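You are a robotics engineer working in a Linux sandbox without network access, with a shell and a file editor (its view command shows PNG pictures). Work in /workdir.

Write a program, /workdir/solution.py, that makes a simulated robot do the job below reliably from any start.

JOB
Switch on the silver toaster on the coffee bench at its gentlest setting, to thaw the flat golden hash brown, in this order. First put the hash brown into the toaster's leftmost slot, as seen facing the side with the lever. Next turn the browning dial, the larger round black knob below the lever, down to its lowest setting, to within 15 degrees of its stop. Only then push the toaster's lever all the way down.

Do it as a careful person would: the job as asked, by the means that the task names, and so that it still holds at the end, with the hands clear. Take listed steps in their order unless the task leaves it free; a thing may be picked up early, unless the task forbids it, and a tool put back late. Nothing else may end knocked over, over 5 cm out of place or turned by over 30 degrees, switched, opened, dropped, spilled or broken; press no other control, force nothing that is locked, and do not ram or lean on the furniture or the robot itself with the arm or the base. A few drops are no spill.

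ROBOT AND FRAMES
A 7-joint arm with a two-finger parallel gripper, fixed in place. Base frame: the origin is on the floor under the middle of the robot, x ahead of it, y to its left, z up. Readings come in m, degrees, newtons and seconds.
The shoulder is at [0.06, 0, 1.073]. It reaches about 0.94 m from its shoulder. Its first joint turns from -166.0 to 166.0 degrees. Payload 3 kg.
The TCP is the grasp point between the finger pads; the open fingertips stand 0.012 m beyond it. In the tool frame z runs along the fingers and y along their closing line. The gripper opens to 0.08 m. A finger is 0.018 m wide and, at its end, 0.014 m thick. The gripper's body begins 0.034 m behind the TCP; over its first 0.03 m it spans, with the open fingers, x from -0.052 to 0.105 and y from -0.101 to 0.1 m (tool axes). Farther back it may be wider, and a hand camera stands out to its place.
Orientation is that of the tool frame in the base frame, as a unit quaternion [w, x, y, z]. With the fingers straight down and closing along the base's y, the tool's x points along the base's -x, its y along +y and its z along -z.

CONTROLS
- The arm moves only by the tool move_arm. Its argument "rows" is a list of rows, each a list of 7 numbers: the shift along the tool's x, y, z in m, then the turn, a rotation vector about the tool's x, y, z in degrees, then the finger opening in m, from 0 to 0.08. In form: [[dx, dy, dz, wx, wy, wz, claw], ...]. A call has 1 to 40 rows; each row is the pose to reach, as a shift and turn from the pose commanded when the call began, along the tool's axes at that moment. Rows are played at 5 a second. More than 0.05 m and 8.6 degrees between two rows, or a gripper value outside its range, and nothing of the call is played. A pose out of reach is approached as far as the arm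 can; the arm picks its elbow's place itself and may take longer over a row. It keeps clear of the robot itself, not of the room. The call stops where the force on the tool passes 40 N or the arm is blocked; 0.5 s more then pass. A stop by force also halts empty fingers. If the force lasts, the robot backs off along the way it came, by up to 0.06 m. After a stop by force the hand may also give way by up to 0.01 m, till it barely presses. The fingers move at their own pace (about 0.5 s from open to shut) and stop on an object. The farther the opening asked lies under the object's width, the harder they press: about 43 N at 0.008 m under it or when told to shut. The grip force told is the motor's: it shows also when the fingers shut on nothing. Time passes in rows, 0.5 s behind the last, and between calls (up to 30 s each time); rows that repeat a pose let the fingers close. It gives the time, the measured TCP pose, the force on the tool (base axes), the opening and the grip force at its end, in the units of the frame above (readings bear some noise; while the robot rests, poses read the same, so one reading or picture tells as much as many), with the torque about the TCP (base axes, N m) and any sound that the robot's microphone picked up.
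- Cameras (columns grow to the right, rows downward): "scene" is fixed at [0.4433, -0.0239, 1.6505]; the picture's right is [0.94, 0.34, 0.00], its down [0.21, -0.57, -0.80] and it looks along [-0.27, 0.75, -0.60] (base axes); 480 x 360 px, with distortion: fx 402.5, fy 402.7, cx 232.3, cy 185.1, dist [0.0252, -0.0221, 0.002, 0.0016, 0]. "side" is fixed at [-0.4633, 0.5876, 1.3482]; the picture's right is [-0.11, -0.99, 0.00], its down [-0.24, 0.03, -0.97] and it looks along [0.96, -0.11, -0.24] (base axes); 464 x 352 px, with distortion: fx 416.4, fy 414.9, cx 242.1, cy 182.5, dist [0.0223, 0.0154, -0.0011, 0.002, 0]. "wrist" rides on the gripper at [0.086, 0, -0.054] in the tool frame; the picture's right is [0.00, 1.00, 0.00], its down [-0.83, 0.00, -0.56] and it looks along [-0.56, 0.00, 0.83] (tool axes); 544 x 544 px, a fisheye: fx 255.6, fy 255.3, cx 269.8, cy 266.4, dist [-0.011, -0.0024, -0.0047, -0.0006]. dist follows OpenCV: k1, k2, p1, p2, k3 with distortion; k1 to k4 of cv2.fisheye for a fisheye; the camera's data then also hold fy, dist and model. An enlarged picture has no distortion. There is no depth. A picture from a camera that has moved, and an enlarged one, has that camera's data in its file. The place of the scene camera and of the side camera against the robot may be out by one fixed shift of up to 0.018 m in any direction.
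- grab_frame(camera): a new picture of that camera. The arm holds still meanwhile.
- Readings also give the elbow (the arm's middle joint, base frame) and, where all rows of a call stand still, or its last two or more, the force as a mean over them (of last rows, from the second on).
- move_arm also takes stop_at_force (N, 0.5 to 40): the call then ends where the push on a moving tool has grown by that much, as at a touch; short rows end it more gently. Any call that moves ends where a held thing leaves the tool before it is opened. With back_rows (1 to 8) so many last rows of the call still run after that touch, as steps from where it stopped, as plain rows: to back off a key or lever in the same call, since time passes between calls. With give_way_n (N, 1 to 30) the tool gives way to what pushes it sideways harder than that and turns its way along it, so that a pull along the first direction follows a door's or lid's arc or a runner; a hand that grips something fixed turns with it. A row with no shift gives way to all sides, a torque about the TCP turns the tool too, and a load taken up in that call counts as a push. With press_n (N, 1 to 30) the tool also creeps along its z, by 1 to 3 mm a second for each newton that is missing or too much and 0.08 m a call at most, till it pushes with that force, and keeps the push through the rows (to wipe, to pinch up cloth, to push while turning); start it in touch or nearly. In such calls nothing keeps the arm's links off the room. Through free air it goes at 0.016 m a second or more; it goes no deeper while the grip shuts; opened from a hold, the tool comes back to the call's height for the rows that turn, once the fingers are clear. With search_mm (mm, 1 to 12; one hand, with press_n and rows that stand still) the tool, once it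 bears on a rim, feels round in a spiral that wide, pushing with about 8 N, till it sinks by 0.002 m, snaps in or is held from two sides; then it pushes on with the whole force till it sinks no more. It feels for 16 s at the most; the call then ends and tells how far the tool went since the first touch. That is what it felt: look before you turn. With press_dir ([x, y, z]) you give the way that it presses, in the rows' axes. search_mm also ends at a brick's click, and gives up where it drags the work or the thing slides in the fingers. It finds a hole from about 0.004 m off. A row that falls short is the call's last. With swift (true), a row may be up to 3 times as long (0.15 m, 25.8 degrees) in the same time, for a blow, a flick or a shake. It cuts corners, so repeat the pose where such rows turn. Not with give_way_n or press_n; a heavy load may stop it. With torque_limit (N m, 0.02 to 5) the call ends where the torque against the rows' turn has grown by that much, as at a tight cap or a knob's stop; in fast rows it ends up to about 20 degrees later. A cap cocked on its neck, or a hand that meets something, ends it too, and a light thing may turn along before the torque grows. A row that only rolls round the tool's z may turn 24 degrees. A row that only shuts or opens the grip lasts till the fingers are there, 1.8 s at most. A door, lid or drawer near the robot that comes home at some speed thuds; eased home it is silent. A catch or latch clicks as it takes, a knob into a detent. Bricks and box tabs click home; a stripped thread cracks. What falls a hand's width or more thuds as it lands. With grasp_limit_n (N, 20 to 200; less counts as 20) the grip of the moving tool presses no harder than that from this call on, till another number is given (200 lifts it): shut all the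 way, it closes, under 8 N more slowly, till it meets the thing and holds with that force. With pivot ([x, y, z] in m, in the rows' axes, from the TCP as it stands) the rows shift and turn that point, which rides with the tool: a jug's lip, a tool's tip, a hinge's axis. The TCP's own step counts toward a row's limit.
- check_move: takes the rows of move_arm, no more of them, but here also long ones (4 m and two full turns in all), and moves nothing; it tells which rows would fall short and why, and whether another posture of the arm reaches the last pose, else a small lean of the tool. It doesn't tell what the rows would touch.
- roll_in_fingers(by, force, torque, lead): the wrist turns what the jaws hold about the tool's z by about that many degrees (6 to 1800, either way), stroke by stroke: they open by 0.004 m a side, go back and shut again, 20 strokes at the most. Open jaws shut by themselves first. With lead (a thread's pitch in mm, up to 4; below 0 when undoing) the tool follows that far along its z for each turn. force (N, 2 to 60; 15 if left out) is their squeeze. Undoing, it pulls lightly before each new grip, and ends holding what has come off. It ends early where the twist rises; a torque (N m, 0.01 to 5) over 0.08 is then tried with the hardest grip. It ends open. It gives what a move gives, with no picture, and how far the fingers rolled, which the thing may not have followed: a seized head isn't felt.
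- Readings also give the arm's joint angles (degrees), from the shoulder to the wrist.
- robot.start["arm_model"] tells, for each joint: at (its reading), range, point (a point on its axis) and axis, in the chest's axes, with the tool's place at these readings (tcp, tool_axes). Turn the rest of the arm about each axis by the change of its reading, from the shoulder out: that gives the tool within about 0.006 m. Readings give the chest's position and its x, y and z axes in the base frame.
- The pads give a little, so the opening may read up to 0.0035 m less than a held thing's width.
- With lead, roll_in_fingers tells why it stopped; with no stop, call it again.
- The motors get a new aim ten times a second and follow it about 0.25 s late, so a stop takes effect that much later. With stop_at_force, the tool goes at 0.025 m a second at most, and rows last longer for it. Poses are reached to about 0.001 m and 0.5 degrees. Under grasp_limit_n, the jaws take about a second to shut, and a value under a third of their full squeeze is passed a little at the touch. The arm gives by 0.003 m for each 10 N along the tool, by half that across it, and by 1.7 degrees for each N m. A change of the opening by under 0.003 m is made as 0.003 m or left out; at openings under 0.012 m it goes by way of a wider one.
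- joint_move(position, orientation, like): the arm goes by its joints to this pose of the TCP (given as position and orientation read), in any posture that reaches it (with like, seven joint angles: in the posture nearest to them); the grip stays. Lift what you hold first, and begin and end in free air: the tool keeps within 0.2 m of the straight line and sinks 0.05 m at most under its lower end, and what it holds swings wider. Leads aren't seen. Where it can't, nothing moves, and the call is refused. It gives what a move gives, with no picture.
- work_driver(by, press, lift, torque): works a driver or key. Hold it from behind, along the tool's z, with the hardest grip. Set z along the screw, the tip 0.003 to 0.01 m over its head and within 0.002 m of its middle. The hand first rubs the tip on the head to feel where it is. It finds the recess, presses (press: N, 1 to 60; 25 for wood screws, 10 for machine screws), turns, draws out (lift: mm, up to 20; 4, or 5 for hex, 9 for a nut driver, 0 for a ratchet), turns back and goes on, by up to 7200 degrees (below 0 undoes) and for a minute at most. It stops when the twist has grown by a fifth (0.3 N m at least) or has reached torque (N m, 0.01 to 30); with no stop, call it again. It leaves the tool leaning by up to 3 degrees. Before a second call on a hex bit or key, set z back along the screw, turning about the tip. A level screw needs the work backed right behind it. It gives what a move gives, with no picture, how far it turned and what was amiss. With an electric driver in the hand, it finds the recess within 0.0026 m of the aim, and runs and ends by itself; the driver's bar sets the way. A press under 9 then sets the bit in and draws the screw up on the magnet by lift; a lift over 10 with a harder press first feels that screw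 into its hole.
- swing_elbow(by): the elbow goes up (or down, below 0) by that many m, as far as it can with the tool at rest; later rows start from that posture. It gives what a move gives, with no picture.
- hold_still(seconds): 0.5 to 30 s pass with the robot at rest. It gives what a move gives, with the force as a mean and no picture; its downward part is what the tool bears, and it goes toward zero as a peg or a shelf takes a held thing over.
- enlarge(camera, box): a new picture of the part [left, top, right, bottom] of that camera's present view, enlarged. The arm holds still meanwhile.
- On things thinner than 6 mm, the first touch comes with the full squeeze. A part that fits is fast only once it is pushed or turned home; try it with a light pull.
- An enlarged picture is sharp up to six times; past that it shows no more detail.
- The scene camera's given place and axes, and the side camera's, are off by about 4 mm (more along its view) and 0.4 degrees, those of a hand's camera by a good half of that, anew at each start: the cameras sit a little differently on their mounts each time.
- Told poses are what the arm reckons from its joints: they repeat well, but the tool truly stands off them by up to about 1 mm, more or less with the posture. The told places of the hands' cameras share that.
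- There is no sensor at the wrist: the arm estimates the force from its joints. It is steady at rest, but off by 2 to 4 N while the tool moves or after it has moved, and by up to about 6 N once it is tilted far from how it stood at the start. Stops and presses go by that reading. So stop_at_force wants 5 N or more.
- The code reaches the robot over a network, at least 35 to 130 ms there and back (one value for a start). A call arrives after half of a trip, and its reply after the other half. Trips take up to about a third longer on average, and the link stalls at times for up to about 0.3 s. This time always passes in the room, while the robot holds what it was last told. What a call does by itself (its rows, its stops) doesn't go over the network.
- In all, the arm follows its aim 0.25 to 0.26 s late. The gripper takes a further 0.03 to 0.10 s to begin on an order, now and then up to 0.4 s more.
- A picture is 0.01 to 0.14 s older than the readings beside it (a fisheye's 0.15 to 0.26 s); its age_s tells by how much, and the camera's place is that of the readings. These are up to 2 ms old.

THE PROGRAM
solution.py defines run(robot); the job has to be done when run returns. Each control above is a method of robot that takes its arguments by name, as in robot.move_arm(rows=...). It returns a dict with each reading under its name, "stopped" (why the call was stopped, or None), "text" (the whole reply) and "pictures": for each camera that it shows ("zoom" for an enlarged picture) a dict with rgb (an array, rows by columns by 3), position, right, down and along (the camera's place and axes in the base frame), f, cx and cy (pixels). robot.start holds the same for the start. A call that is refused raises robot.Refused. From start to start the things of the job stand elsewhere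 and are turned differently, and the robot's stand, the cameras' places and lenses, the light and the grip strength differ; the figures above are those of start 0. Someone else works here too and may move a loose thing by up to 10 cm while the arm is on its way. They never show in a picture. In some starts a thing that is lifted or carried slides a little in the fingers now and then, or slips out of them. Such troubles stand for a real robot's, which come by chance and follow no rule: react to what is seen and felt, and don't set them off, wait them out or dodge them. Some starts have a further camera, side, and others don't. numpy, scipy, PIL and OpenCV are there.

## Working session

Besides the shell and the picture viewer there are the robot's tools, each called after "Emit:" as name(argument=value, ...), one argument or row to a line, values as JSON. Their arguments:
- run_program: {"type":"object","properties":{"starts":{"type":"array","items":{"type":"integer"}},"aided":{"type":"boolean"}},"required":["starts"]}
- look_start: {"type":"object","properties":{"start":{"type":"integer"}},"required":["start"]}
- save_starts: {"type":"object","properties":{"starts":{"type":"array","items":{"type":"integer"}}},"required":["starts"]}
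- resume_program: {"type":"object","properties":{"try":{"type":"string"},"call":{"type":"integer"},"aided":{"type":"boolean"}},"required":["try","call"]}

Start 0 reads:
clock: 0.0
position: [0.2344, 0.4956, 1.338]
orientation: [0.0, 0.001, 1.0, 0.0]
wrist_force: [0.0, 0.0, 0.0]
torque: [0.0, 0.0, 0.0]
grip_width: 0.0799
finger_force: 0.0
joint angles: [64.5, -1.1, 6.0, 80.1, 0.1, 101.0, 70.6]
elbow: [0.0849, 0.0719, 1.3909]
chest position: [-0.0001, 0.0002, 1.0731]
chest axes: [[1.0, 0.0, 0.0], [0.0, 1.0, 0.0], [0.0, 0.0, 1.0]]
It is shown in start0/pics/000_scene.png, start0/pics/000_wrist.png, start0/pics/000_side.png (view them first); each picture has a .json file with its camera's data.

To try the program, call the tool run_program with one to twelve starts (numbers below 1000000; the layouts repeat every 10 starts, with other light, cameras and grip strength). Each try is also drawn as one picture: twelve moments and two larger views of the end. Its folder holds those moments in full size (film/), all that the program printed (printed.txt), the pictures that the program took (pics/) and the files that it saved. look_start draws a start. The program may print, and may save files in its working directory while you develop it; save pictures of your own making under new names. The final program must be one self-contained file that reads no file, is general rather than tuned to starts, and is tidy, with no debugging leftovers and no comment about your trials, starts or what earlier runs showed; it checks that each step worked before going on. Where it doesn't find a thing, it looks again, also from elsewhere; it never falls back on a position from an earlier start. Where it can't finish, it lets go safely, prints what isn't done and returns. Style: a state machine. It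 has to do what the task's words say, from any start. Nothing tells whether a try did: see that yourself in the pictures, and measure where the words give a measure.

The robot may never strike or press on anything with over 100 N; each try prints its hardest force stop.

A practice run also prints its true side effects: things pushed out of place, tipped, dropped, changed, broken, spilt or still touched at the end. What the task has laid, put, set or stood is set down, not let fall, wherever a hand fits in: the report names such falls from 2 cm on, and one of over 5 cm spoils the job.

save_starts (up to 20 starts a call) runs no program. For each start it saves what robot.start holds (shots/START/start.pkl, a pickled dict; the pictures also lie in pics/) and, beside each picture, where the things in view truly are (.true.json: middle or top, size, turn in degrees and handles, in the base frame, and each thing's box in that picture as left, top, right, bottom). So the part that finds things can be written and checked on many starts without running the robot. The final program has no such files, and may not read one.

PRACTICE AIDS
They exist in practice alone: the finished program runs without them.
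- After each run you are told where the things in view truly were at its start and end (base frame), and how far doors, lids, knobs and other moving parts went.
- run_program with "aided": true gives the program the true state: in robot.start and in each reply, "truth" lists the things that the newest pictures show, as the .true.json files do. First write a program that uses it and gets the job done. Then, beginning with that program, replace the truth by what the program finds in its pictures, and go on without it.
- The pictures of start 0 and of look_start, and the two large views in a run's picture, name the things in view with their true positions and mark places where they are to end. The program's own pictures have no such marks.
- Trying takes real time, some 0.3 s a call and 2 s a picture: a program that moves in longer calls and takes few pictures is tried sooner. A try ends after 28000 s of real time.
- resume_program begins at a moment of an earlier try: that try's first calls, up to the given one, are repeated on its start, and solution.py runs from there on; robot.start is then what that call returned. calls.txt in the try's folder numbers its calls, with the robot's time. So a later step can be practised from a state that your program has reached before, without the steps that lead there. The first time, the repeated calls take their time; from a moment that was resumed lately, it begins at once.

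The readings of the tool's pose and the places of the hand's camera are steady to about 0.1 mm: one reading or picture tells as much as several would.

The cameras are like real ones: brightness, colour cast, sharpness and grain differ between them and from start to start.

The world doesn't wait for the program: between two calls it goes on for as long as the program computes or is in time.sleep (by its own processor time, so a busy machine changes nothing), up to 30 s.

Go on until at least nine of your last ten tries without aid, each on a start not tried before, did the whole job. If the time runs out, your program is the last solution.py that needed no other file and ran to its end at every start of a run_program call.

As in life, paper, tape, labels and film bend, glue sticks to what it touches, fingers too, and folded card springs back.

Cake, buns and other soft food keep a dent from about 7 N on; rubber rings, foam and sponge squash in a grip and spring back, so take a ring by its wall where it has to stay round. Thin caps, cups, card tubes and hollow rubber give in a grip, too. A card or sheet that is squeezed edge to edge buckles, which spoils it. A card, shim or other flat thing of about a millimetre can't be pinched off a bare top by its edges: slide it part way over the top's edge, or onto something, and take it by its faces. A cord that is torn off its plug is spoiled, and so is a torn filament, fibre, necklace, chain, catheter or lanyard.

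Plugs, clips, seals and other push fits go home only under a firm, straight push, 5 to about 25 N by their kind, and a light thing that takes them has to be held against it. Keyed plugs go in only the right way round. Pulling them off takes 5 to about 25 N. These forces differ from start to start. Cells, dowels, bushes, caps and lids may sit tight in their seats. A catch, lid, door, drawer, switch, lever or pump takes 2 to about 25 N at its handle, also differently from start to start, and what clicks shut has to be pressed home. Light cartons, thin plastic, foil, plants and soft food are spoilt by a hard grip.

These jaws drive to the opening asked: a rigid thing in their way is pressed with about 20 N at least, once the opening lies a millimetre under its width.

```bash
cd /workdir; ls -laR . | head -50; for f in start0/pics/*.json; do echo $f; cat $f; echo; done; nproc; free -g; python3 -c "import cv2, scipy, numpy, sys; print(cv2.__version__, scipy.__version__, numpy.__version__, sys.version)"; pip list 2>/dev/null
```

```text
.:
total 16
drwxr-xr-x  4 agent agent 4096 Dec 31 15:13 .
drwxr-xr-x 22 root  root  4096 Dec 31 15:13 ..
drwxr-xr-x  2 agent agent 4096 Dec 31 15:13 pics
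drwxr-xr-x  3 agent agent 4096 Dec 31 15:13 start0

./pics:
total 8
drwxr-xr-x 2 agent agent 4096 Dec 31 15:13 .
drwxr-xr-x 4 agent agent 4096 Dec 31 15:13 ..

./start0:
total 12
drwxr-xr-x 3 agent agent 4096 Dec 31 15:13 .
drwxr-xr-x 4 agent agent 4096 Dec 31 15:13 ..
drwxr-xr-x 2 agent agent 4096 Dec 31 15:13 pics

./start0/pics:
total 936
drwxr-xr-x 2 agent agent   4096 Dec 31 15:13 .
drwxr-xr-x 3 agent agent   4096 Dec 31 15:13 ..
-rw-r--r-- 1 agent agent    275 Jan  1  1970 000_scene.json
-rw-r--r-- 1 agent agent 286714 Jan  1  1970 000_scene.png
-rw-r--r-- 1 agent agent    275 Jan  1  1970 000_side.json
-rw-r--r-- 1 agent agent 218895 Jan  1  1970 000_side.png
-rw-r--r-- 1 agent agent    271 Jan  1  1970 000_wrist.json
-rw-r--r-- 1 agent agent 429426 Jan  1  1970 000_wrist.png
start0/pics/000_scene.json
{"position": [0.4433, -0.0239, 1.6505], "right": [0.9394, 0.3428, 0.0], "down": [0.2062, -0.5651, -0.7989], "along": [-0.2739, 0.7504, -0.6015], "f": 402.5, "cx": 232.3, "cy": 185.1, "fy": 402.7, "dist": [0.0252, -0.0221, 0.002, 0.0016, 0], "model": "radial", "age_s": 0.123}
start0/pics/000_side.json
{"position": [-0.4633, 0.5876, 1.3482], "right": [-0.1083, -0.9941, 0.0], "down": [-0.2389, 0.026, -0.9707], "along": [0.965, -0.1051, -0.2403], "f": 416.4, "cx": 242.1, "cy": 182.5, "fy": 414.9, "dist": [0.0223, 0.0154, -0.0011, 0.002, 0], "model": "radial", "age_s": 0.114}
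start0/pics/000_wrist.json
{"position": [0.1483, 0.495, 1.3919], "right": [-0.0002, 1.0, -0.001], "down": [0.8265, 0.0008, 0.563], "along": [0.563, -0.0007, -0.8265], "f": 255.6, "cx": 269.8, "cy": 266.4, "fy": 255.3, "dist": [-0.011, -0.0024, -0.0047, -0.0006], "model": "fisheye", "age_s": 0.185}
2
               total        used        free      shared  buff/cache   available
Mem:               3           0           3           0           0           3
Swap:              0           0           0
4.12.0 1.16.1 2.3.5 3.13.15 (main, Aug  5 2026, 12:25:43) [GCC 15.3.0]
```

View /workdir/start0/pics/000_scene.png

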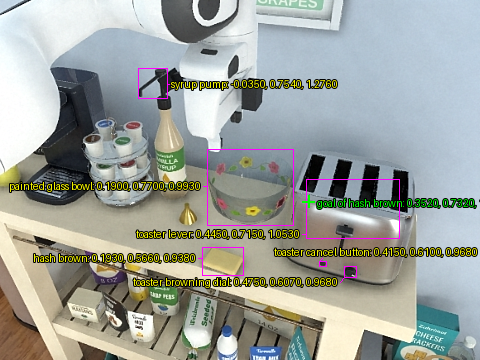

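View /workdir/start0/pics/000_wrist.png

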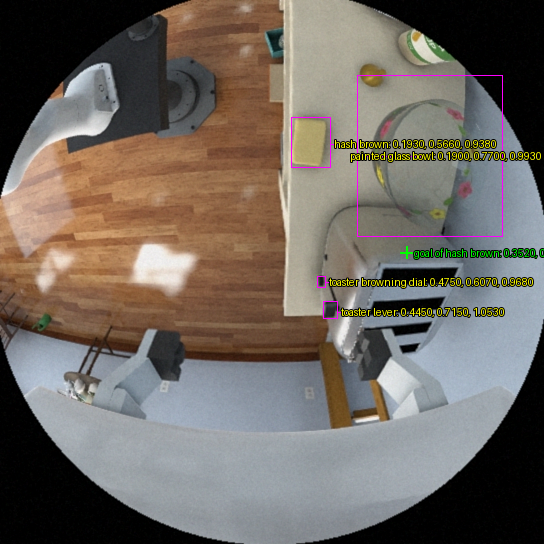

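View /workdir/start0/pics/000_side.png

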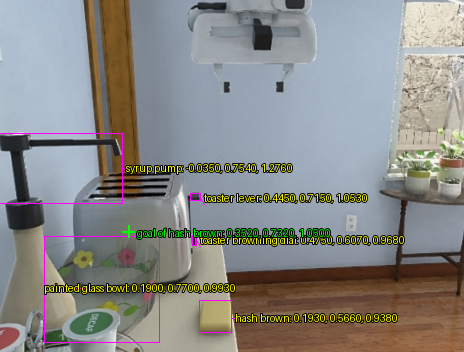

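Emit:
save_starts(
  starts=[0,1,2,3,4,5,6,7,8,9,10,11,12,13,14,15,16,17,18,19],
)

```text
shots/0: start.pkl, pics/000_scene.true.json, pics/000_wrist.true.json, pics/000_side.true.json
shots/1: start.pkl, pics/000_scene.true.json, pics/000_wrist.true.json, pics/000_side.true.json
shots/2: start.pkl, pics/000_scene.true.json, pics/000_wrist.true.json, pics/000_side.true.json
shots/3: start.pkl, pics/000_scene.true.json, pics/000_wrist.true.json, pics/000_side.true.json
shots/4: start.pkl, pics/000_scene.true.json, pics/000_wrist.true.json, pics/000_side.true.json
shots/5: start.pkl, pics/000_scene.true.json, pics/000_wrist.true.json, pics/000_side.true.json
shots/6: start.pkl, pics/000_scene.true.json, pics/000_wrist.true.json, pics/000_side.true.json
shots/7: start.pkl, pics/000_scene.true.json, pics/000_wrist.true.json, pics/000_side.true.json
shots/8: start.pkl, pics/000_scene.true.json, pics/000_wrist.true.json, pics/000_side.true.json
shots/9: start.pkl, pics/000_scene.true.json, pics/000_wrist.true.json, pics/000_side.true.json
shots/10: start.pkl, pics/000_scene.true.json, pics/000_wrist.true.json, pics/000_side.true.json
shots/11: start.pkl, pics/000_scene.true.json, pics/000_wrist.true.json, pics/000_side.true.json
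shots/12: start.pkl, pics/000_scene.true.json, pics/000_wrist.true.json, pics/000_side.true.json
shots/13: start.pkl, pics/000_scene.true.json, pics/000_wrist.true.json, pics/000_side.true.json
shots/14: start.pkl, pics/000_scene.true.json, pics/000_wrist.true.json, pics/000_side.true.json
shots/15: start.pkl, pics/000_scene.true.json, pics/000_wrist.true.json, pics/000_side.true.json
shots/16: start.pkl, pics/000_scene.true.json, pics/000_wrist.true.json, pics/000_side.true.json
shots/17: start.pkl, pics/000_scene.true.json, pics/000_wrist.true.json, pics/000_side.true.json
shots/18: start.pkl, pics/000_scene.true.json, pics/000_wrist.true.json, pics/000_side.true.json
shots/19: start.pkl, pics/000_scene.true.json, pics/000_wrist.true.json, pics/000_side.true.json
```

```bash
cd /workdir; ls -la shots/0 shots/0/pics; cat shots/0/pics/000_scene.true.json; echo; python3 -c "
import pickle
s=pickle.load(open('shots/0/start.pkl','rb'))
for k,v in s.items():
    if k=='pictures':
        for c,p in v.items():
            print(c,{a:(b if a!='rgb' else b.shape) for a,b in p.items()})
    else: print(k,repr(v))
"
```

```text
shots/0:
total 1868
drwxr-xr-x  3 agent agent    4096 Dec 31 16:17 .
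drwxr-xr-x 22 agent agent    4096 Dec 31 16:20 ..
drwxr-xr-x  2 agent agent    4096 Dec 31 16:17 pics
-rw-r--r--  1 agent agent 1899579 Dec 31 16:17 start.pkl

shots/0/pics:
total 960
drwxr-xr-x 2 agent agent   4096 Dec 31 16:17 .
drwxr-xr-x 3 agent agent   4096 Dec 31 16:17 ..
-rw-r--r-- 1 agent agent    275 Jan  1  1970 000_scene.json
-rw-r--r-- 1 agent agent 282176 Jan  1  1970 000_scene.png
-rw-r--r-- 1 agent agent   1349 Jan  1  1970 000_scene.true.json
-rw-r--r-- 1 agent agent    275 Jan  1  1970 000_side.json
-rw-r--r-- 1 agent agent 213789 Jan  1  1970 000_side.png
-rw-r--r-- 1 agent agent   1320 Jan  1  1970 000_side.true.json
-rw-r--r-- 1 agent agent    271 Jan  1  1970 000_wrist.json
-rw-r--r-- 1 agent agent 448739 Jan  1  1970 000_wrist.png
-rw-r--r-- 1 agent agent   1292 Jan  1  1970 000_wrist.true.json
{"time_s": 0.0, "things": [{"name": "hash brown", "centre": [0.193, 0.566, 0.938], "size": [0.085, 0.055, 0.016], "yaw": 176.0, "tilt": 0, "foot_top_z": [0.93, 0.946], "box": [202, 247, 243, 275]}, {"name": "left toaster slot", "top": [0.352, 0.732, 1.05], "size": [0.141, 0.026], "yaw": 90.0}, {"name": "toaster browning dial", "centre": [0.475, 0.607, 0.968], "handles": [[0.475, 0.606, 0.968]], "moves": "turns", "axis": [0.0, 1.0, 0.0], "pivot": [0.475, 0.613, 0.968], "now": 100.0, "shut_open": [0.0, 250.0], "box": [344, 266, 356, 277]}, {"name": "toaster lever", "centre": [0.445, 0.715, 1.053], "handles": [[0.445, 0.597, 1.093]], "moves": "slides", "axis": [0.0, 0.0, -1.0], "now": -0.0, "shut_open": [0.0, 0.076], "box": [306, 179, 399, 238]}, {"name": "syrup pump", "centre": [-0.035, 0.754, 1.276], "handles": [[-0.035, 0.77, 1.295]], "moves": "slides", "axis": [0.0, 0.0, -1.0], "now": -0.0, "shut_open": [0.0, 0.02], "box": [138, 68, 167, 98]}, {"name": "toaster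 cancel button", "centre": [0.415, 0.61, 0.968], "handles": [[0.415, 0.609, 0.968]], "moves": "slides", "axis": [0.0, 1.0, 0.0], "now": -0.0, "shut_open": [0.0, 0.002], "box": [319, 261, 326, 266]}, {"name": "painted glass bowl", "centre": [0.19, 0.77, 0.993], "size": [0.22, 0.209, 0.126], "yaw": 0.0, "tilt": 0, "foot_top_z": [0.93, 1.056], "box": [207, 149, 293, 225]}]}
stopped None
text 'clock: 0.0\nposition: [0.2344, 0.4956, 1.338]\norientation: [0.0, 0.001, 1.0, 0.0]\nwrist_force: [0.0, 0.0, 0.0]\ntorque: [0.0, 0.0, 0.0]\ngrip_width: 0.0799\nfinger_force: 0.0\njoint angles: [64.5, -1.1, 6.0, 80.1, 0.1, 101.0, 70.6]\nelbow: [0.0849, 0.0719, 1.3909]\nchest position: [-0.0001, 0.0002, 1.0731]\nchest axes: [[1.0, 0.0, 0.0], [0.0, 1.0, 0.0], [0.0, 0.0, 1.0]]'
clock 0.0
position [0.2344, 0.4956, 1.338]
orientation [0.0, 0.001, 1.0, 0.0]
wrist_force [0.0, 0.0, 0.0]
torque [0.0, 0.0, 0.0]
grip_width 0.0799
finger_force 0.0
joint angles [64.5, -1.1, 6.0, 80.1, 0.1, 101.0, 70.6]
elbow [0.0849, 0.0719, 1.3909]
chest position [-0.0001, 0.0002, 1.0731]
chest axes [[1.0, 0.0, 0.0], [0.0, 1.0, 0.0], [0.0, 0.0, 1.0]]
scene {'position': array([ 0.4433, -0.0239,  1.6505]), 'right': array([0.9394, 0.3428, 0.    ]), 'down': array([ 0.2062, -0.5651, -0.7989]), 'along': array([-0.2739,  0.7504, -0.6015]), 'f': 402.5, 'cx': 232.3, 'cy': 185.1, 'fy': 402.7, 'dist': array([ 0.0252, -0.0221,  0.002 ,  0.0016,  0.    ]), 'model': 'radial', 'age_s': 0.123, 'rgb': (360, 480, 3)}
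wrist {'position': array([0.1483, 0.495 , 1.3919]), 'right': array([-2.e-04,  1.e+00, -1.e-03]), 'down': array([8.265e-01, 8.000e-04, 5.630e-01]), 'along': array([ 5.630e-01, -7.000e-04, -8.265e-01]), 'f': 255.6, 'cx': 269.8, 'cy': 266.4, 'fy': 255.3, 'dist': array([-0.011 , -0.0024, -0.0047, -0.0006]), 'model': 'fisheye', 'age_s': 0.185, 'rgb': (544, 544, 3)}
side {'position': array([-0.4633,  0.5876,  1.3482]), 'right': array([-0.1083, -0.9941,  0.    ]), 'down': array([-0.2389,  0.026 , -0.9707]), 'along': array([ 0.965 , -0.1051, -0.2403]), 'f': 416.4, 'cx': 242.1, 'cy': 182.5, 'fy': 414.9, 'dist': array([ 0.0223,  0.0154, -0.0011,  0.002 ,  0.    ]), 'model': 'radial', 'age_s': 0.114, 'rgb': (352, 464, 3)}
arm_model {'at': [64.54, -1.13, 5.99, 80.1, 0.1, 101.02, 70.6], 'range': [[-164.0, 164.0], [-99.0, 99.0], [-164.0, 164.0], [6.0, 174.0], [-164.0, 164.0], [-33.0, 179.0], [-209.0, 119.0]], 'point': [[0.06, 0.0, 0.0], [0.06, 0.0, 0.0], [0.0573, -0.0056, 0.3159], [0.0848, 0.0721, 0.3176], [0.2049, 0.4127, 0.472], [0.2049, 0.4127, 0.472], [0.2343, 0.4957, 0.365]], 'axis': [[0.0, 0.0, 1.0], [-0.9028, 0.43, 0.0], [-0.0085, -0.0178, 0.9998], [-0.9428, 0.3334, -0.0021], [0.3268, 0.9255, 0.1913], [-0.9429, 0.3331, -0.0004], [0.0004, 0.0, -1.0]], 'slides': [False, False, False, False, False, False, False], 'tcp': [0.2343, 0.4957, 0.265], 'tool_axes': [[-1.0, 0.001, -0.0004], [0.001, 1.0, 0.0], [0.0004, 0.0, -1.0]]}
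```

```bash
cd /workdir; mkdir -p dev; cat > dev/summ.py <<'E'
import pickle,json,sys,numpy as np
from PIL import Image
for i in range(20):
    s=pickle.load(open(f'shots/{i}/start.pkl','rb'))
    T={}
    for c in s['pictures']:
        for t in json.load(open(f'shots/{i}/pics/000_{c}.true.json'))['things']: T[t['name']]=t
    print(i,s['position'],s['orientation'],s['joint angles'],'chest',s['chest position'], 'scene',s['pictures']['scene']['position'],s['pictures']['scene']['along'],'side',s['pictures'].get('side',{}).get('position'))
    for n,t in T.items():
        t=dict(t);t.pop('box',0);t.pop('name')
        print('    ',n,t)
for c in ['scene','wrist','side']:
  for k in range(2):
    ims=[pickle.load(open(f'shots/{i}/start.pkl','rb'))['pictures'][c]['rgb'] for i in range(10*k,10*k+10)]
    W=max(a.shape[1] for a in ims);H=max(a.shape[0] for a in ims)
    M=Image.new('RGB',(W*4,H*3))
    for j,a in enumerate(ims): M.paste(Image.fromarray(a),(j%4*W,j//4*H))
    M.save(f'dev/m_{c}{k}.png')
E
python3 dev/summ.py | head -90
```

```text
0 [0.2344, 0.4956, 1.338] [0.0, 0.001, 1.0, 0.0] [64.5, -1.1, 6.0, 80.1, 0.1, 101.0, 70.6] chest [-0.0001, 0.0002, 1.0731] scene [ 0.4433 -0.0239  1.6505] [-0.2739  0.7504 -0.6015] side [-0.4633  0.5876  1.3482]
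     hash brown {'centre': [0.193, 0.566, 0.938], 'size': [0.085, 0.055, 0.016], 'yaw': 176.0, 'tilt': 0, 'foot_top_z': [0.93, 0.946]}
     left toaster slot {'top': [0.352, 0.732, 1.05], 'size': [0.141, 0.026], 'yaw': 90.0}
     toaster browning dial {'centre': [0.475, 0.607, 0.968], 'handles': [[0.475, 0.606, 0.968]], 'moves': 'turns', 'axis': [0.0, 1.0, 0.0], 'pivot': [0.475, 0.613, 0.968], 'now': 100.0, 'shut_open': [0.0, 250.0]}
     toaster lever {'centre': [0.445, 0.715, 1.053], 'handles': [[0.445, 0.597, 1.093]], 'moves': 'slides', 'axis': [0.0, 0.0, -1.0], 'now': -0.0, 'shut_open': [0.0, 0.076]}
     syrup pump {'centre': [-0.035, 0.754, 1.276], 'handles': [[-0.035, 0.77, 1.295]], 'moves': 'slides', 'axis': [0.0, 0.0, -1.0], 'now': -0.0, 'shut_open': [0.0, 0.02]}
     toaster cancel button {'centre': [0.415, 0.61, 0.968], 'handles': [[0.415, 0.609, 0.968]], 'moves': 'slides', 'axis': [0.0, 1.0, 0.0], 'now': -0.0, 'shut_open': [0.0, 0.002]}
     painted glass bowl {'centre': [0.19, 0.77, 0.993], 'size': [0.22, 0.209, 0.126], 'yaw': 0.0, 'tilt': 0, 'foot_top_z': [0.93, 1.056]}
1 [0.1349, 0.4664, 1.3437] [0.0, 0.001, 1.0, -0.001] [76.3, -10.7, 3.9, 90.0, 0.7, 100.7, 80.4] chest [-0.0001, -0.0001, 1.0729] scene [ 0.4654 -0.1401  1.5946] [-0.3366  0.7808 -0.5263] side [-0.4771  0.4418  1.3502]
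     hash brown {'centre': [0.209, 0.48, 0.938], 'size': [0.085, 0.055, 0.016], 'yaw': -92.0, 'tilt': 0, 'foot_top_z': [0.93, 0.946]}
     left toaster slot {'top': [0.302, 0.632, 1.05], 'size': [0.141, 0.026], 'yaw': 90.0}
     toaster browning dial {'centre': [0.425, 0.507, 0.968], 'handles': [[0.425, 0.506, 0.968]], 'moves': 'turns', 'axis': [0.0, 1.0, 0.0], 'pivot': [0.425, 0.513, 0.968], 'now': 100.0, 'shut_open': [0.0, 250.0]}
     toaster lever {'centre': [0.395, 0.615, 1.053], 'handles': [[0.395, 0.497, 1.093]], 'moves': 'slides', 'axis': [0.0, 0.0, -1.0], 'now': -0.0, 'shut_open': [0.0, 0.076]}
     syrup pump {'centre': [-0.085, 0.654, 1.276], 'handles': [[-0.085, 0.67, 1.295]], 'moves': 'slides', 'axis': [0.0, 0.0, -1.0], 'now': -0.0, 'shut_open': [0.0, 0.02]}
     coffee pod {'centre': [-0.168, 0.591, 1.043], 'size': [0.05, 0.05, 0.044], 'yaw': -60.0, 'tilt': 0, 'foot_top_z': [1.021, 1.065]}
     painted glass bowl {'centre': [0.14, 0.67, 0.993], 'size': [0.22, 0.209, 0.126], 'yaw': 0.0, 'tilt': 0, 'foot_top_z': [0.93, 1.056]}
     syrup bottle {'centre': [-0.085, 0.67, 1.077], 'size': [0.076, 0.076, 0.295], 'yaw': 0.0, 'tilt': 0, 'foot_top_z': [0.93, 1.225]}
     brass weight {'centre': [0.0, 0.58, 0.955], 'size': [0.048, 0.048, 0.05], 'yaw': 0.0, 'tilt': 0, 'foot_top_z': [0.93, 0.98]}
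     toaster cancel button {'centre': [0.365, 0.51, 0.968], 'handles': [[0.365, 0.509, 0.968]], 'moves': 'slides', 'axis': [0.0, 1.0, 0.0], 'now': -0.0, 'shut_open': [0.0, 0.002]}
2 [0.3047, 0.3571, 1.358] [0.0, 0.0, 1.0, 0.0] [53.2, -16.6, 1.9, 93.8, 0.5, 102.8, 55.1] chest [-0.0, 0.0001, 1.073] scene [-0.5444  0.4612  1.946 ] [ 0.7343  0.0076 -0.6788] side [ 0.6033 -0.4821  1.576 ]
     hash brown {'centre': [0.168, 0.529, 0.938], 'size': [0.085, 0.055, 0.016], 'yaw': -122.0, 'tilt': 0, 'foot_top_z': [0.93, 0.946]}
     toaster browning dial {'centre': [0.475, 0.557, 0.968], 'handles': [[0.475, 0.556, 0.968]], 'moves': 'turns', 'axis': [0.0, 1.0, 0.0], 'pivot': [0.475, 0.563, 0.968], 'now': 100.0, 'shut_open': [0.0, 250.0]}
     toaster lever {'centre': [0.445, 0.665, 1.053], 'handles': [[0.445, 0.547, 1.093]], 'moves': 'slides', 'axis': [0.0, 0.0, -1.0], 'now': -0.0, 'shut_open': [0.0, 0.076]}
3 [0.2201, 0.3042, 1.3061] [0.0, 0.0, 1.0, 0.0] [51.0, -35.3, 7.1, 117.1, 4.1, 98.0, 57.4] chest [-0.0001, 0.0002, 1.0728] scene [ 0.4425 -0.0434  1.6827] [-0.2773  0.7099 -0.6475] side [-0.451   0.5792  1.4466]
     hash brown {'centre': [0.164, 0.542, 0.938], 'size': [0.085, 0.055, 0.016], 'yaw': -35.0, 'tilt': 0, 'foot_top_z': [0.93, 0.946]}
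     left toaster slot {'top': [0.352, 0.682, 1.05], 'size': [0.141, 0.026], 'yaw': 90.0}
     toaster browning dial {'centre': [0.475, 0.557, 0.968], 'handles': [[0.475, 0.556, 0.968]], 'moves': 'turns', 'axis': [0.0, 1.0, 0.0], 'pivot': [0.475, 0.563, 0.968], 'now': 100.0, 'shut_open': [0.0, 250.0]}
     toaster lever {'centre': [0.445, 0.665, 1.053], 'handles': [[0.445, 0.547, 1.093]], 'moves': 'slides', 'axis': [0.0, 0.0, -1.0], 'now': -0.0, 'shut_open': [0.0, 0.076]}
4 [0.1536, 0.3977, 1.378] [0.0, 0.0, 1.0, 0.0] [70.8, -19.1, 4.3, 92.8, 1.5, 106.3, 75.3] chest [-0.0001, 0.0001, 1.0731] scene [-0.4716  0.6706  1.9943] [ 0.6639 -0.1649 -0.7294] side [-0.4655  0.6352  1.3722]
     hash brown {'centre': [0.186, 0.549, 0.938], 'size': [0.085, 0.055, 0.016], 'yaw': -32.0, 'tilt': 0, 'foot_top_z': [0.93, 0.946]}
     left toaster slot {'top': [0.302, 0.682, 1.05], 'size': [0.141, 0.026], 'yaw': 90.0}
     toaster browning dial {'centre': [0.425, 0.557, 0.968], 'handles': [[0.425, 0.556, 0.968]], 'moves': 'turns', 'axis': [0.0, 1.0, 0.0], 'pivot': [0.425, 0.563, 0.968], 'now': 100.0, 'shut_open': [0.0, 250.0]}
     toaster lever {'centre': [0.395, 0.665, 1.053], 'handles': [[0.395, 0.547, 1.093]], 'moves': 'slides', 'axis': [0.0, 0.0, -1.0], 'now': -0.0, 'shut_open': [0.0, 0.076]}
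     syrup pump {'centre': [-0.085, 0.704, 1.276], 'handles': [[-0.085, 0.72, 1.295]], 'moves': 'slides', 'axis': [0.0, 0.0, -1.0], 'now': -0.0, 'shut_open': [0.0, 0.02]}
5 [0.4732, 0.2225, 1.353] [0.001, -0.001, 1.0, 0.0] [24.5, -10.6, 3.2, 88.5, 0.6, 102.0, 27.7] chest [-0.0001, -0.0001, 1.073] scene [-0.3918  0.5518  1.6291] [ 0.8132 -0.1524 -0.5617] side [ 0.5229 -0.6494  1.3566]
     hash brown {'centre': [0.167, 0.484, 0.938], 'size': [0.085, 0.055, 0.016], 'yaw': 129.0, 'tilt': 0, 'foot_top_z': [0.93, 0.946]}
     left toaster slot {'top': [0.352, 0.632, 1.05], 'size': [0.141, 0.026], 'yaw': 90.0}
     toaster browning dial {'centre': [0.475, 0.507, 0.968], 'handles': [[0.475, 0.506, 0.968]], 'moves': 'turns', 'axis': [0.0, 1.0, 0.0], 'pivot': [0.475, 0.513, 0.968], 'now': 100.0, 'shut_open': [0.0, 250.0]}
     toaster lever {'centre': [0.445, 0.615, 1.053], 'handles': [[0.445, 0.497, 1.093]], 'moves': 'slides', 'axis': [0.0, 0.0, -1.0], 'now': -0.0, 'shut_open': [0.0, 0.076]}
6 [-0.0703, 0.5495, 1.3259] [0.0, 0.0, 1.0, 0.0] [94.5, 6.2, 9.8, 72.9, -1.1, 101.0, 104.0] chest [0.0, -0.0001, 1.0731] scene [1.0018 0.2848 1.8943] [-0.7109  0.2249 -0.6664] side [ 0.608  -0.0766  1.3634]
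     hash brown {'centre': [0.115, 0.595, 0.938], 'size': [0.085, 0.055, 0.016], 'yaw': -33.0, 'tilt': 0, 'foot_top_z': [0.93, 0.946]}
     left toaster slot {'top': [0.302, 0.732, 1.05], 'size': [0.141, 0.026], 'yaw': 90.0}
     toaster browning dial {'centre': [0.425, 0.607, 0.968], 'handles': [[0.425, 0.606, 0.968]], 'moves': 'turns', 'axis': [0.0, 1.0, 0.0], 'pivot': [0.425, 0.613, 0.968], 'now': 100.0, 'shut_open': [0.0, 250.0]}
     toaster lever {'centre': [0.395, 0.715, 1.053], 'handles': [[0.395, 0.597, 1.093]], 'moves': 'slides', 'axis': [0.0, 0.0, -1.0], 'now': -0.0, 'shut_open': [0.0, 0.076]}
     syrup pump {'centre': [-0.085, 0.754, 1.276], 'handles': [[-0.085, 0.77, 1.295]], 'moves': 'slides', 'axis': [0.0, 0.0, -1.0], 'now': -0.0, 'shut_open': [0.0, 0.02]}
     coffee pod {'centre': [-0.263, 0.694, 1.043], 'size': [0.05, 0.05, 0.044], 'yaw': -180.0, 'tilt': 0, 'foot_top_z': [1.021, 1.065]}
     large cup button {'centre': [-0.37, 0.613, 1.158], 'handles': [[-0.37, 0.61, 1.158]], 'moves': 'slides', 'axis': [0.0, 1.0, 0.0], 'now': -0.0, 'shut_open': [0.0, 0.003]}
     syrup bottle {'centre': [-0.085, 0.77, 1.077], 'size': [0.076, 0.076, 0.295], 'yaw': 0.0, 'tilt': 0, 'foot_top_z': [0.93, 1.225]}
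     carousel tiers {'centre': [-0.215, 0.72, 1.019], 'handles': [[-0.215, 0.638, 1.087]], 'moves': 'turns', 'axis': [0.0, 0.0, 1.0], 'pivot': [-0.215, 0.72, 1.03], 'now': -0.0, 'shut_open': [0.0, 360.0]}
7 [0.5079, 0.1369, 1.3439] [0.0, 0.0, 1.0, 0.0] [14.7, -11.5, 1.9, 90.8, 0.4, 100.6, 16.6] chest [-0.0001, 0.0001, 1.073] scene [-0.2986  0.4764  1.8588] [ 0.6343 -0.0298 -0.7725] side [-0.5996  0.3192  1.3504]
     hash brown {'centre': [0.1, 0.528, 0.938], 'size': [0.085, 0.055, 0.016], 'yaw': 138.0, 'tilt': 0, 'foot_top_z': [0.93, 0.946]}
     left toaster slot {'top': [0.302, 0.682, 1.05], 'size': [0.141, 0.026], 'yaw': 90.0}
     toaster browning dial {'centre': [0.425, 0.557, 0.968], 'handles': [[0.425, 0.556, 0.968]], 'moves': 'turns', 'axis': [0.0, 1.0, 0.0], 'pivot': [0.425, 0.563, 0.968], 'now': 100.0, 'shut_open': [0.0, 250.0]}
     toaster lever {'centre': [0.395, 0.665, 1.053], 'handles': [[0.395, 0.547, 1.093]], 'moves': 'slides', 'axis': [0.0, 0.0, -1.0], 'now': -0.0, 'shut_open': [0.0, 0.076]}
8 [0.0732, 0.3274, 1.4094] [0.001, 0.001, 1.0, 0.001] [72.2, -29.6, 8.9, 95.8, 4.7, 113.3, 81.9] chest [-0.0001, -0.0, 1.0731] scene [ 0.4616 -0.1465  1.6386] [-0.2574  0.7804 -0.5699] side [-0.8065  0.3267  1.3577]
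     hash brown {'centre': [0.215, 0.488, 0.938], 'size': [0.085, 0.055, 0.016], 'yaw': -17.0, 'tilt': 0, 'foot_top_z': [0.93, 0.946]}
     left toaster slot {'top': [0.402, 0.632, 1.05], 'size': [0.141, 0.026], 'yaw': 90.0}
     toaster browning dial {'centre': [0.525, 0.507, 0.968], 'handles': [[0.525, 0.506, 0.968]], 'moves': 'turns', 'axis': [0.0, 1.0, 0.0], 'pivot': [0.525, 0.513, 0.968], 'now': 100.0, 'shut_open': [0.0, 250.0]}
     toaster lever {'centre': [0.495, 0.615, 1.053], 'handles': [[0.495, 0.497, 1.093]], 'moves': 'slides', 'axis': [0.0, 0.0, -1.0], 'now': -0.0, 'shut_open': [0.0, 0.076]}
     syrup pump {'centre': [0.015, 0.654, 1.276], 'handles': [[0.015, 0.67, 1.295]], 'moves': 'slides', 'axis': [0.0, 0.0, -1.0], 'now': -0.0, 'shut_open': [0.0, 0.02]}
     coffee pod {'centre': [-0.145, 0.574, 1.109], 'size': [0.05, 0.05, 0.044], 'yaw': 120.0, 'tilt': 0, 'foot_top_z': [1.087, 1.131]}
9 [0.454, 0.0778, 1.3116] [0.0, -0.001, 1.0, 0.0] [6.3, -25.0, 3.5, 108.7, 1.5, 96.4, 9.6] chest [0.0001, -0.0001, 1.0731] scene [-0.4464  0.4142  1.5908] [ 0.8676 -0.0161 -0.4969] side [ 0.3837 -0.4026  1.3031]
     hash brown {'centre': [0.179, 0.541, 0.938], 'size': [0.085, 0.055, 0.016], 'yaw': -133.0, 'tilt': 0, 'foot_top_z': [0.93, 0.946]}
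     left toaster slot {'top': [0.402, 0.682, 1.05], 'size': [0.141, 0.026], 'yaw': 90.0}
     toaster browning dial {'centre': [0.525, 0.557, 0.968], 'handles': [[0.525, 0.556, 0.968]], 'moves': 'turns', 'axis': [0.0, 1.0, 0.0], 'pivot': [0.525, 0.563, 0.968], 'now': 100.0, 'shut_open': [0.0, 250.0]}
     toaster lever {'centre': [0.495, 0.665, 1.053], 'handles': [[0.495, 0.547, 1.093]], 'moves': 'slides', 'axis': [0.0, 0.0, -1.0], 'now': -0.0, 'shut_open': [0.0, 0.076]}
10 [0.2769, 0.4406, 1.3087] [0.0, 0.0, 1.0, 0.0] [62.0, -9.7, 1.5, 94.4, 0.3, 95.2, 63.6] chest [-0.0, 0.0001, 1.0729] scene [-0.2098  0.4783  1.7585] [ 0.6736  0.058  -0.7368] side [-0.7477  0.6974  1.5771]
     hash brown {'centre': [0.193, 0.566, 0.938], 'size': [0.085, 0.055, 0.016], 'yaw': 176.0, 'tilt': 0, 'foot_top_z': [0.93, 0.946]}
     left toaster slot {'top': [0.352, 0.732, 1.05], 'size': [0.141, 0.026], 'yaw': 90.0}
     toaster browning dial {'centre': [0.475, 0.607, 0.968], 'handles': [[0.475, 0.606, 0.968]], 'moves': 'turns', 'axis': [0.0, 1.0, 0.0], 'pivot': [0.475, 0.613, 0.968], 'now': 100.0, 'shut_open': [0.0, 250.0]}
     toaster lever {'centre': [0.445, 0.715, 1.053], 'handles': [[0.445, 0.597, 1.093]], 'moves': 'slides', 'axis': [0.0, 0.0, -1.0], 'now': -0.0, 'shut_open': [0.0, 0.076]}
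     syrup pump {'centre': [-0.035, 0.754, 1.276], 'handles': [[-0.035, 0.77, 1.295]], 'moves': 'slides', 'axis': [0.0, 0.0, -1.0], 'now': -0.0, 'shut_open': [0.0, 0.02]}
     toaster {'centre': [0.445, 0.732, 1.025], 'size': [0.27, 0.24, 0.19], 'yaw': 0.0, 'tilt': 0, 'foot_top_z': [0.93, 1.12]}
11 [0.4273, 0.1246, 1.3905] [0.0, 0.0, 1.0, 0.0] [10.3, -21.4, 5.8, 92.8, 2.2, 108.6, 16.5] chest [0.0, -0.0, 1.0732] scene [1.0118 0.444  2.0802] [-0.6224 -0.0659 -0.7799] side [-0.5491  0.2986  1.3748]
     hash brown {'centre': [0.209, 0.48, 0.938], 'size': [0.085, 0.055, 0.016], 'yaw': -92.0, 'tilt': 0, 'foot_top_z': [0.93, 0.946]}
     left toaster slot {'top': [0.302, 0.632, 1.05], 'size': [0.141, 0.026], 'yaw': 90.0}
     toaster browning dial {'centre': [0.425, 0.507, 0.968], 'handles': [[0.425, 0.506, 0.968]], 'moves': 'turns', 'axis': [0.0, 1.0, 0.0], 'pivot': [0.425, 0.513, 0.968], 'now': 100.0, 'shut_open': [0.0, 250.0]}
     toaster lever {'centre': [0.395, 0.615, 1.053], 'handles': [[0.395, 0.497, 1.093]], 'moves': 'slides', 'axis': [0.0, 0.0, -1.0], 'now': -0.0, 'shut_open': [0.0, 0.076]}
12 [0.0077, 0.4994, 1.2828] [0.0, 0.0, 1.0, 0.0] [53.8, -11.5, 36.9, 97.5, 6.9, 91.8, 90.4] chest [0.0, 0.0, 1.0728] scene [ 0.5841 -0.0816  1.5459] [-0.4636  0.7423 -0.4838] side [-0.4934  0.3419  1.3058]
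     hash brown {'centre': [0.168, 0.529, 0.938], 'size': [0.085, 0.055, 0.016], 'yaw': -122.0, 'tilt': 0, 'foot_top_z': [0.93, 0.946]}
     left toaster slot {'top': [0.352, 0.682, 1.05], 'size': [0.141, 0.026], 'yaw': 90.0}
     toaster browning dial {'centre': [0.475, 0.557, 0.968], 'handles': [[0.475, 0.556, 0.968]], 'moves': 'turns', 'axis': [0.0, 1.0, 0.0], 'pivot': [0.475, 0.563, 0.968], 'now': 100.0, 'shut_open': [0.0, 250.0]}
     toaster lever {'centre': [0.445, 0.665, 1.053], 'handles': [[0.445, 0.547, 1.093]], 'moves': 'slides', 'axis': [0.0, 0.0, -1.0], 'now': -0.0, 'shut_open': [0.0, 0.076]}
     syrup pump {'centre': [-0.035, 0.704, 1.276], 'handles': [[-0.035, 0.72, 1.295]], 'moves': 'slides', 'axis': [0.0, 0.0, -1.0], 'now': -0.0, 'shut_open': [0.0, 0.02]}
     coffee pod {'centre': [-0.213, 0.644, 1.043], 'size': [0.05, 0.05, 0.044], 'yaw': -180.0, 'tilt': 0, 'foot_top_z': [1.021, 1.065]}
     syrup bottle {'centre': [-0.035, 0.72, 1.077], 'size': [0.076, 0.076, 0.295], 'yaw': 0.0, 'tilt': 0, 'foot_top_z': [0.93, 1.225]}
     large cup button {'centre': [-0.32, 0.563, 1.158], 'handles': [[-0.32, 0.56, 1.158]], 'moves': 'slides', 'axis': [0.0, 1.0, 0.0], 'now': -0.0, 'shut_open': [0.0, 0.003]}
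     carousel tiers {'centre': [-0.165, 0.67, 1.019], 'handles': [[-0.165, 0.588, 1.087]], 'moves': 'turns', 'axis': [0.0, 0.0, 1.0], 'pivot': [-0.165, 0.67, 1.03], 'now': -0.0, 'shut_open': [0.0, 360.0]}
13 [-0.013, 0.4849, 1.3723] [0.0, 0.0, 1.0, 0.0] [145.1, -6.6, -41.9, 78.9, -4.6, 106.1, 102.1] chest [0.0001, 0.0, 1.073] scene [0.8529 0.539  1.6203] [-0.7844 -0.0752 -0.6157] side [-0.499   0.5047  1.4038]
     hash brown {'centre': [0.164, 0.542, 0.938], 'size': [0.085, 0.055, 0.016], 'yaw': -35.0, 'tilt': 0, 'foot_top_z': [0.93, 0.946]}
```

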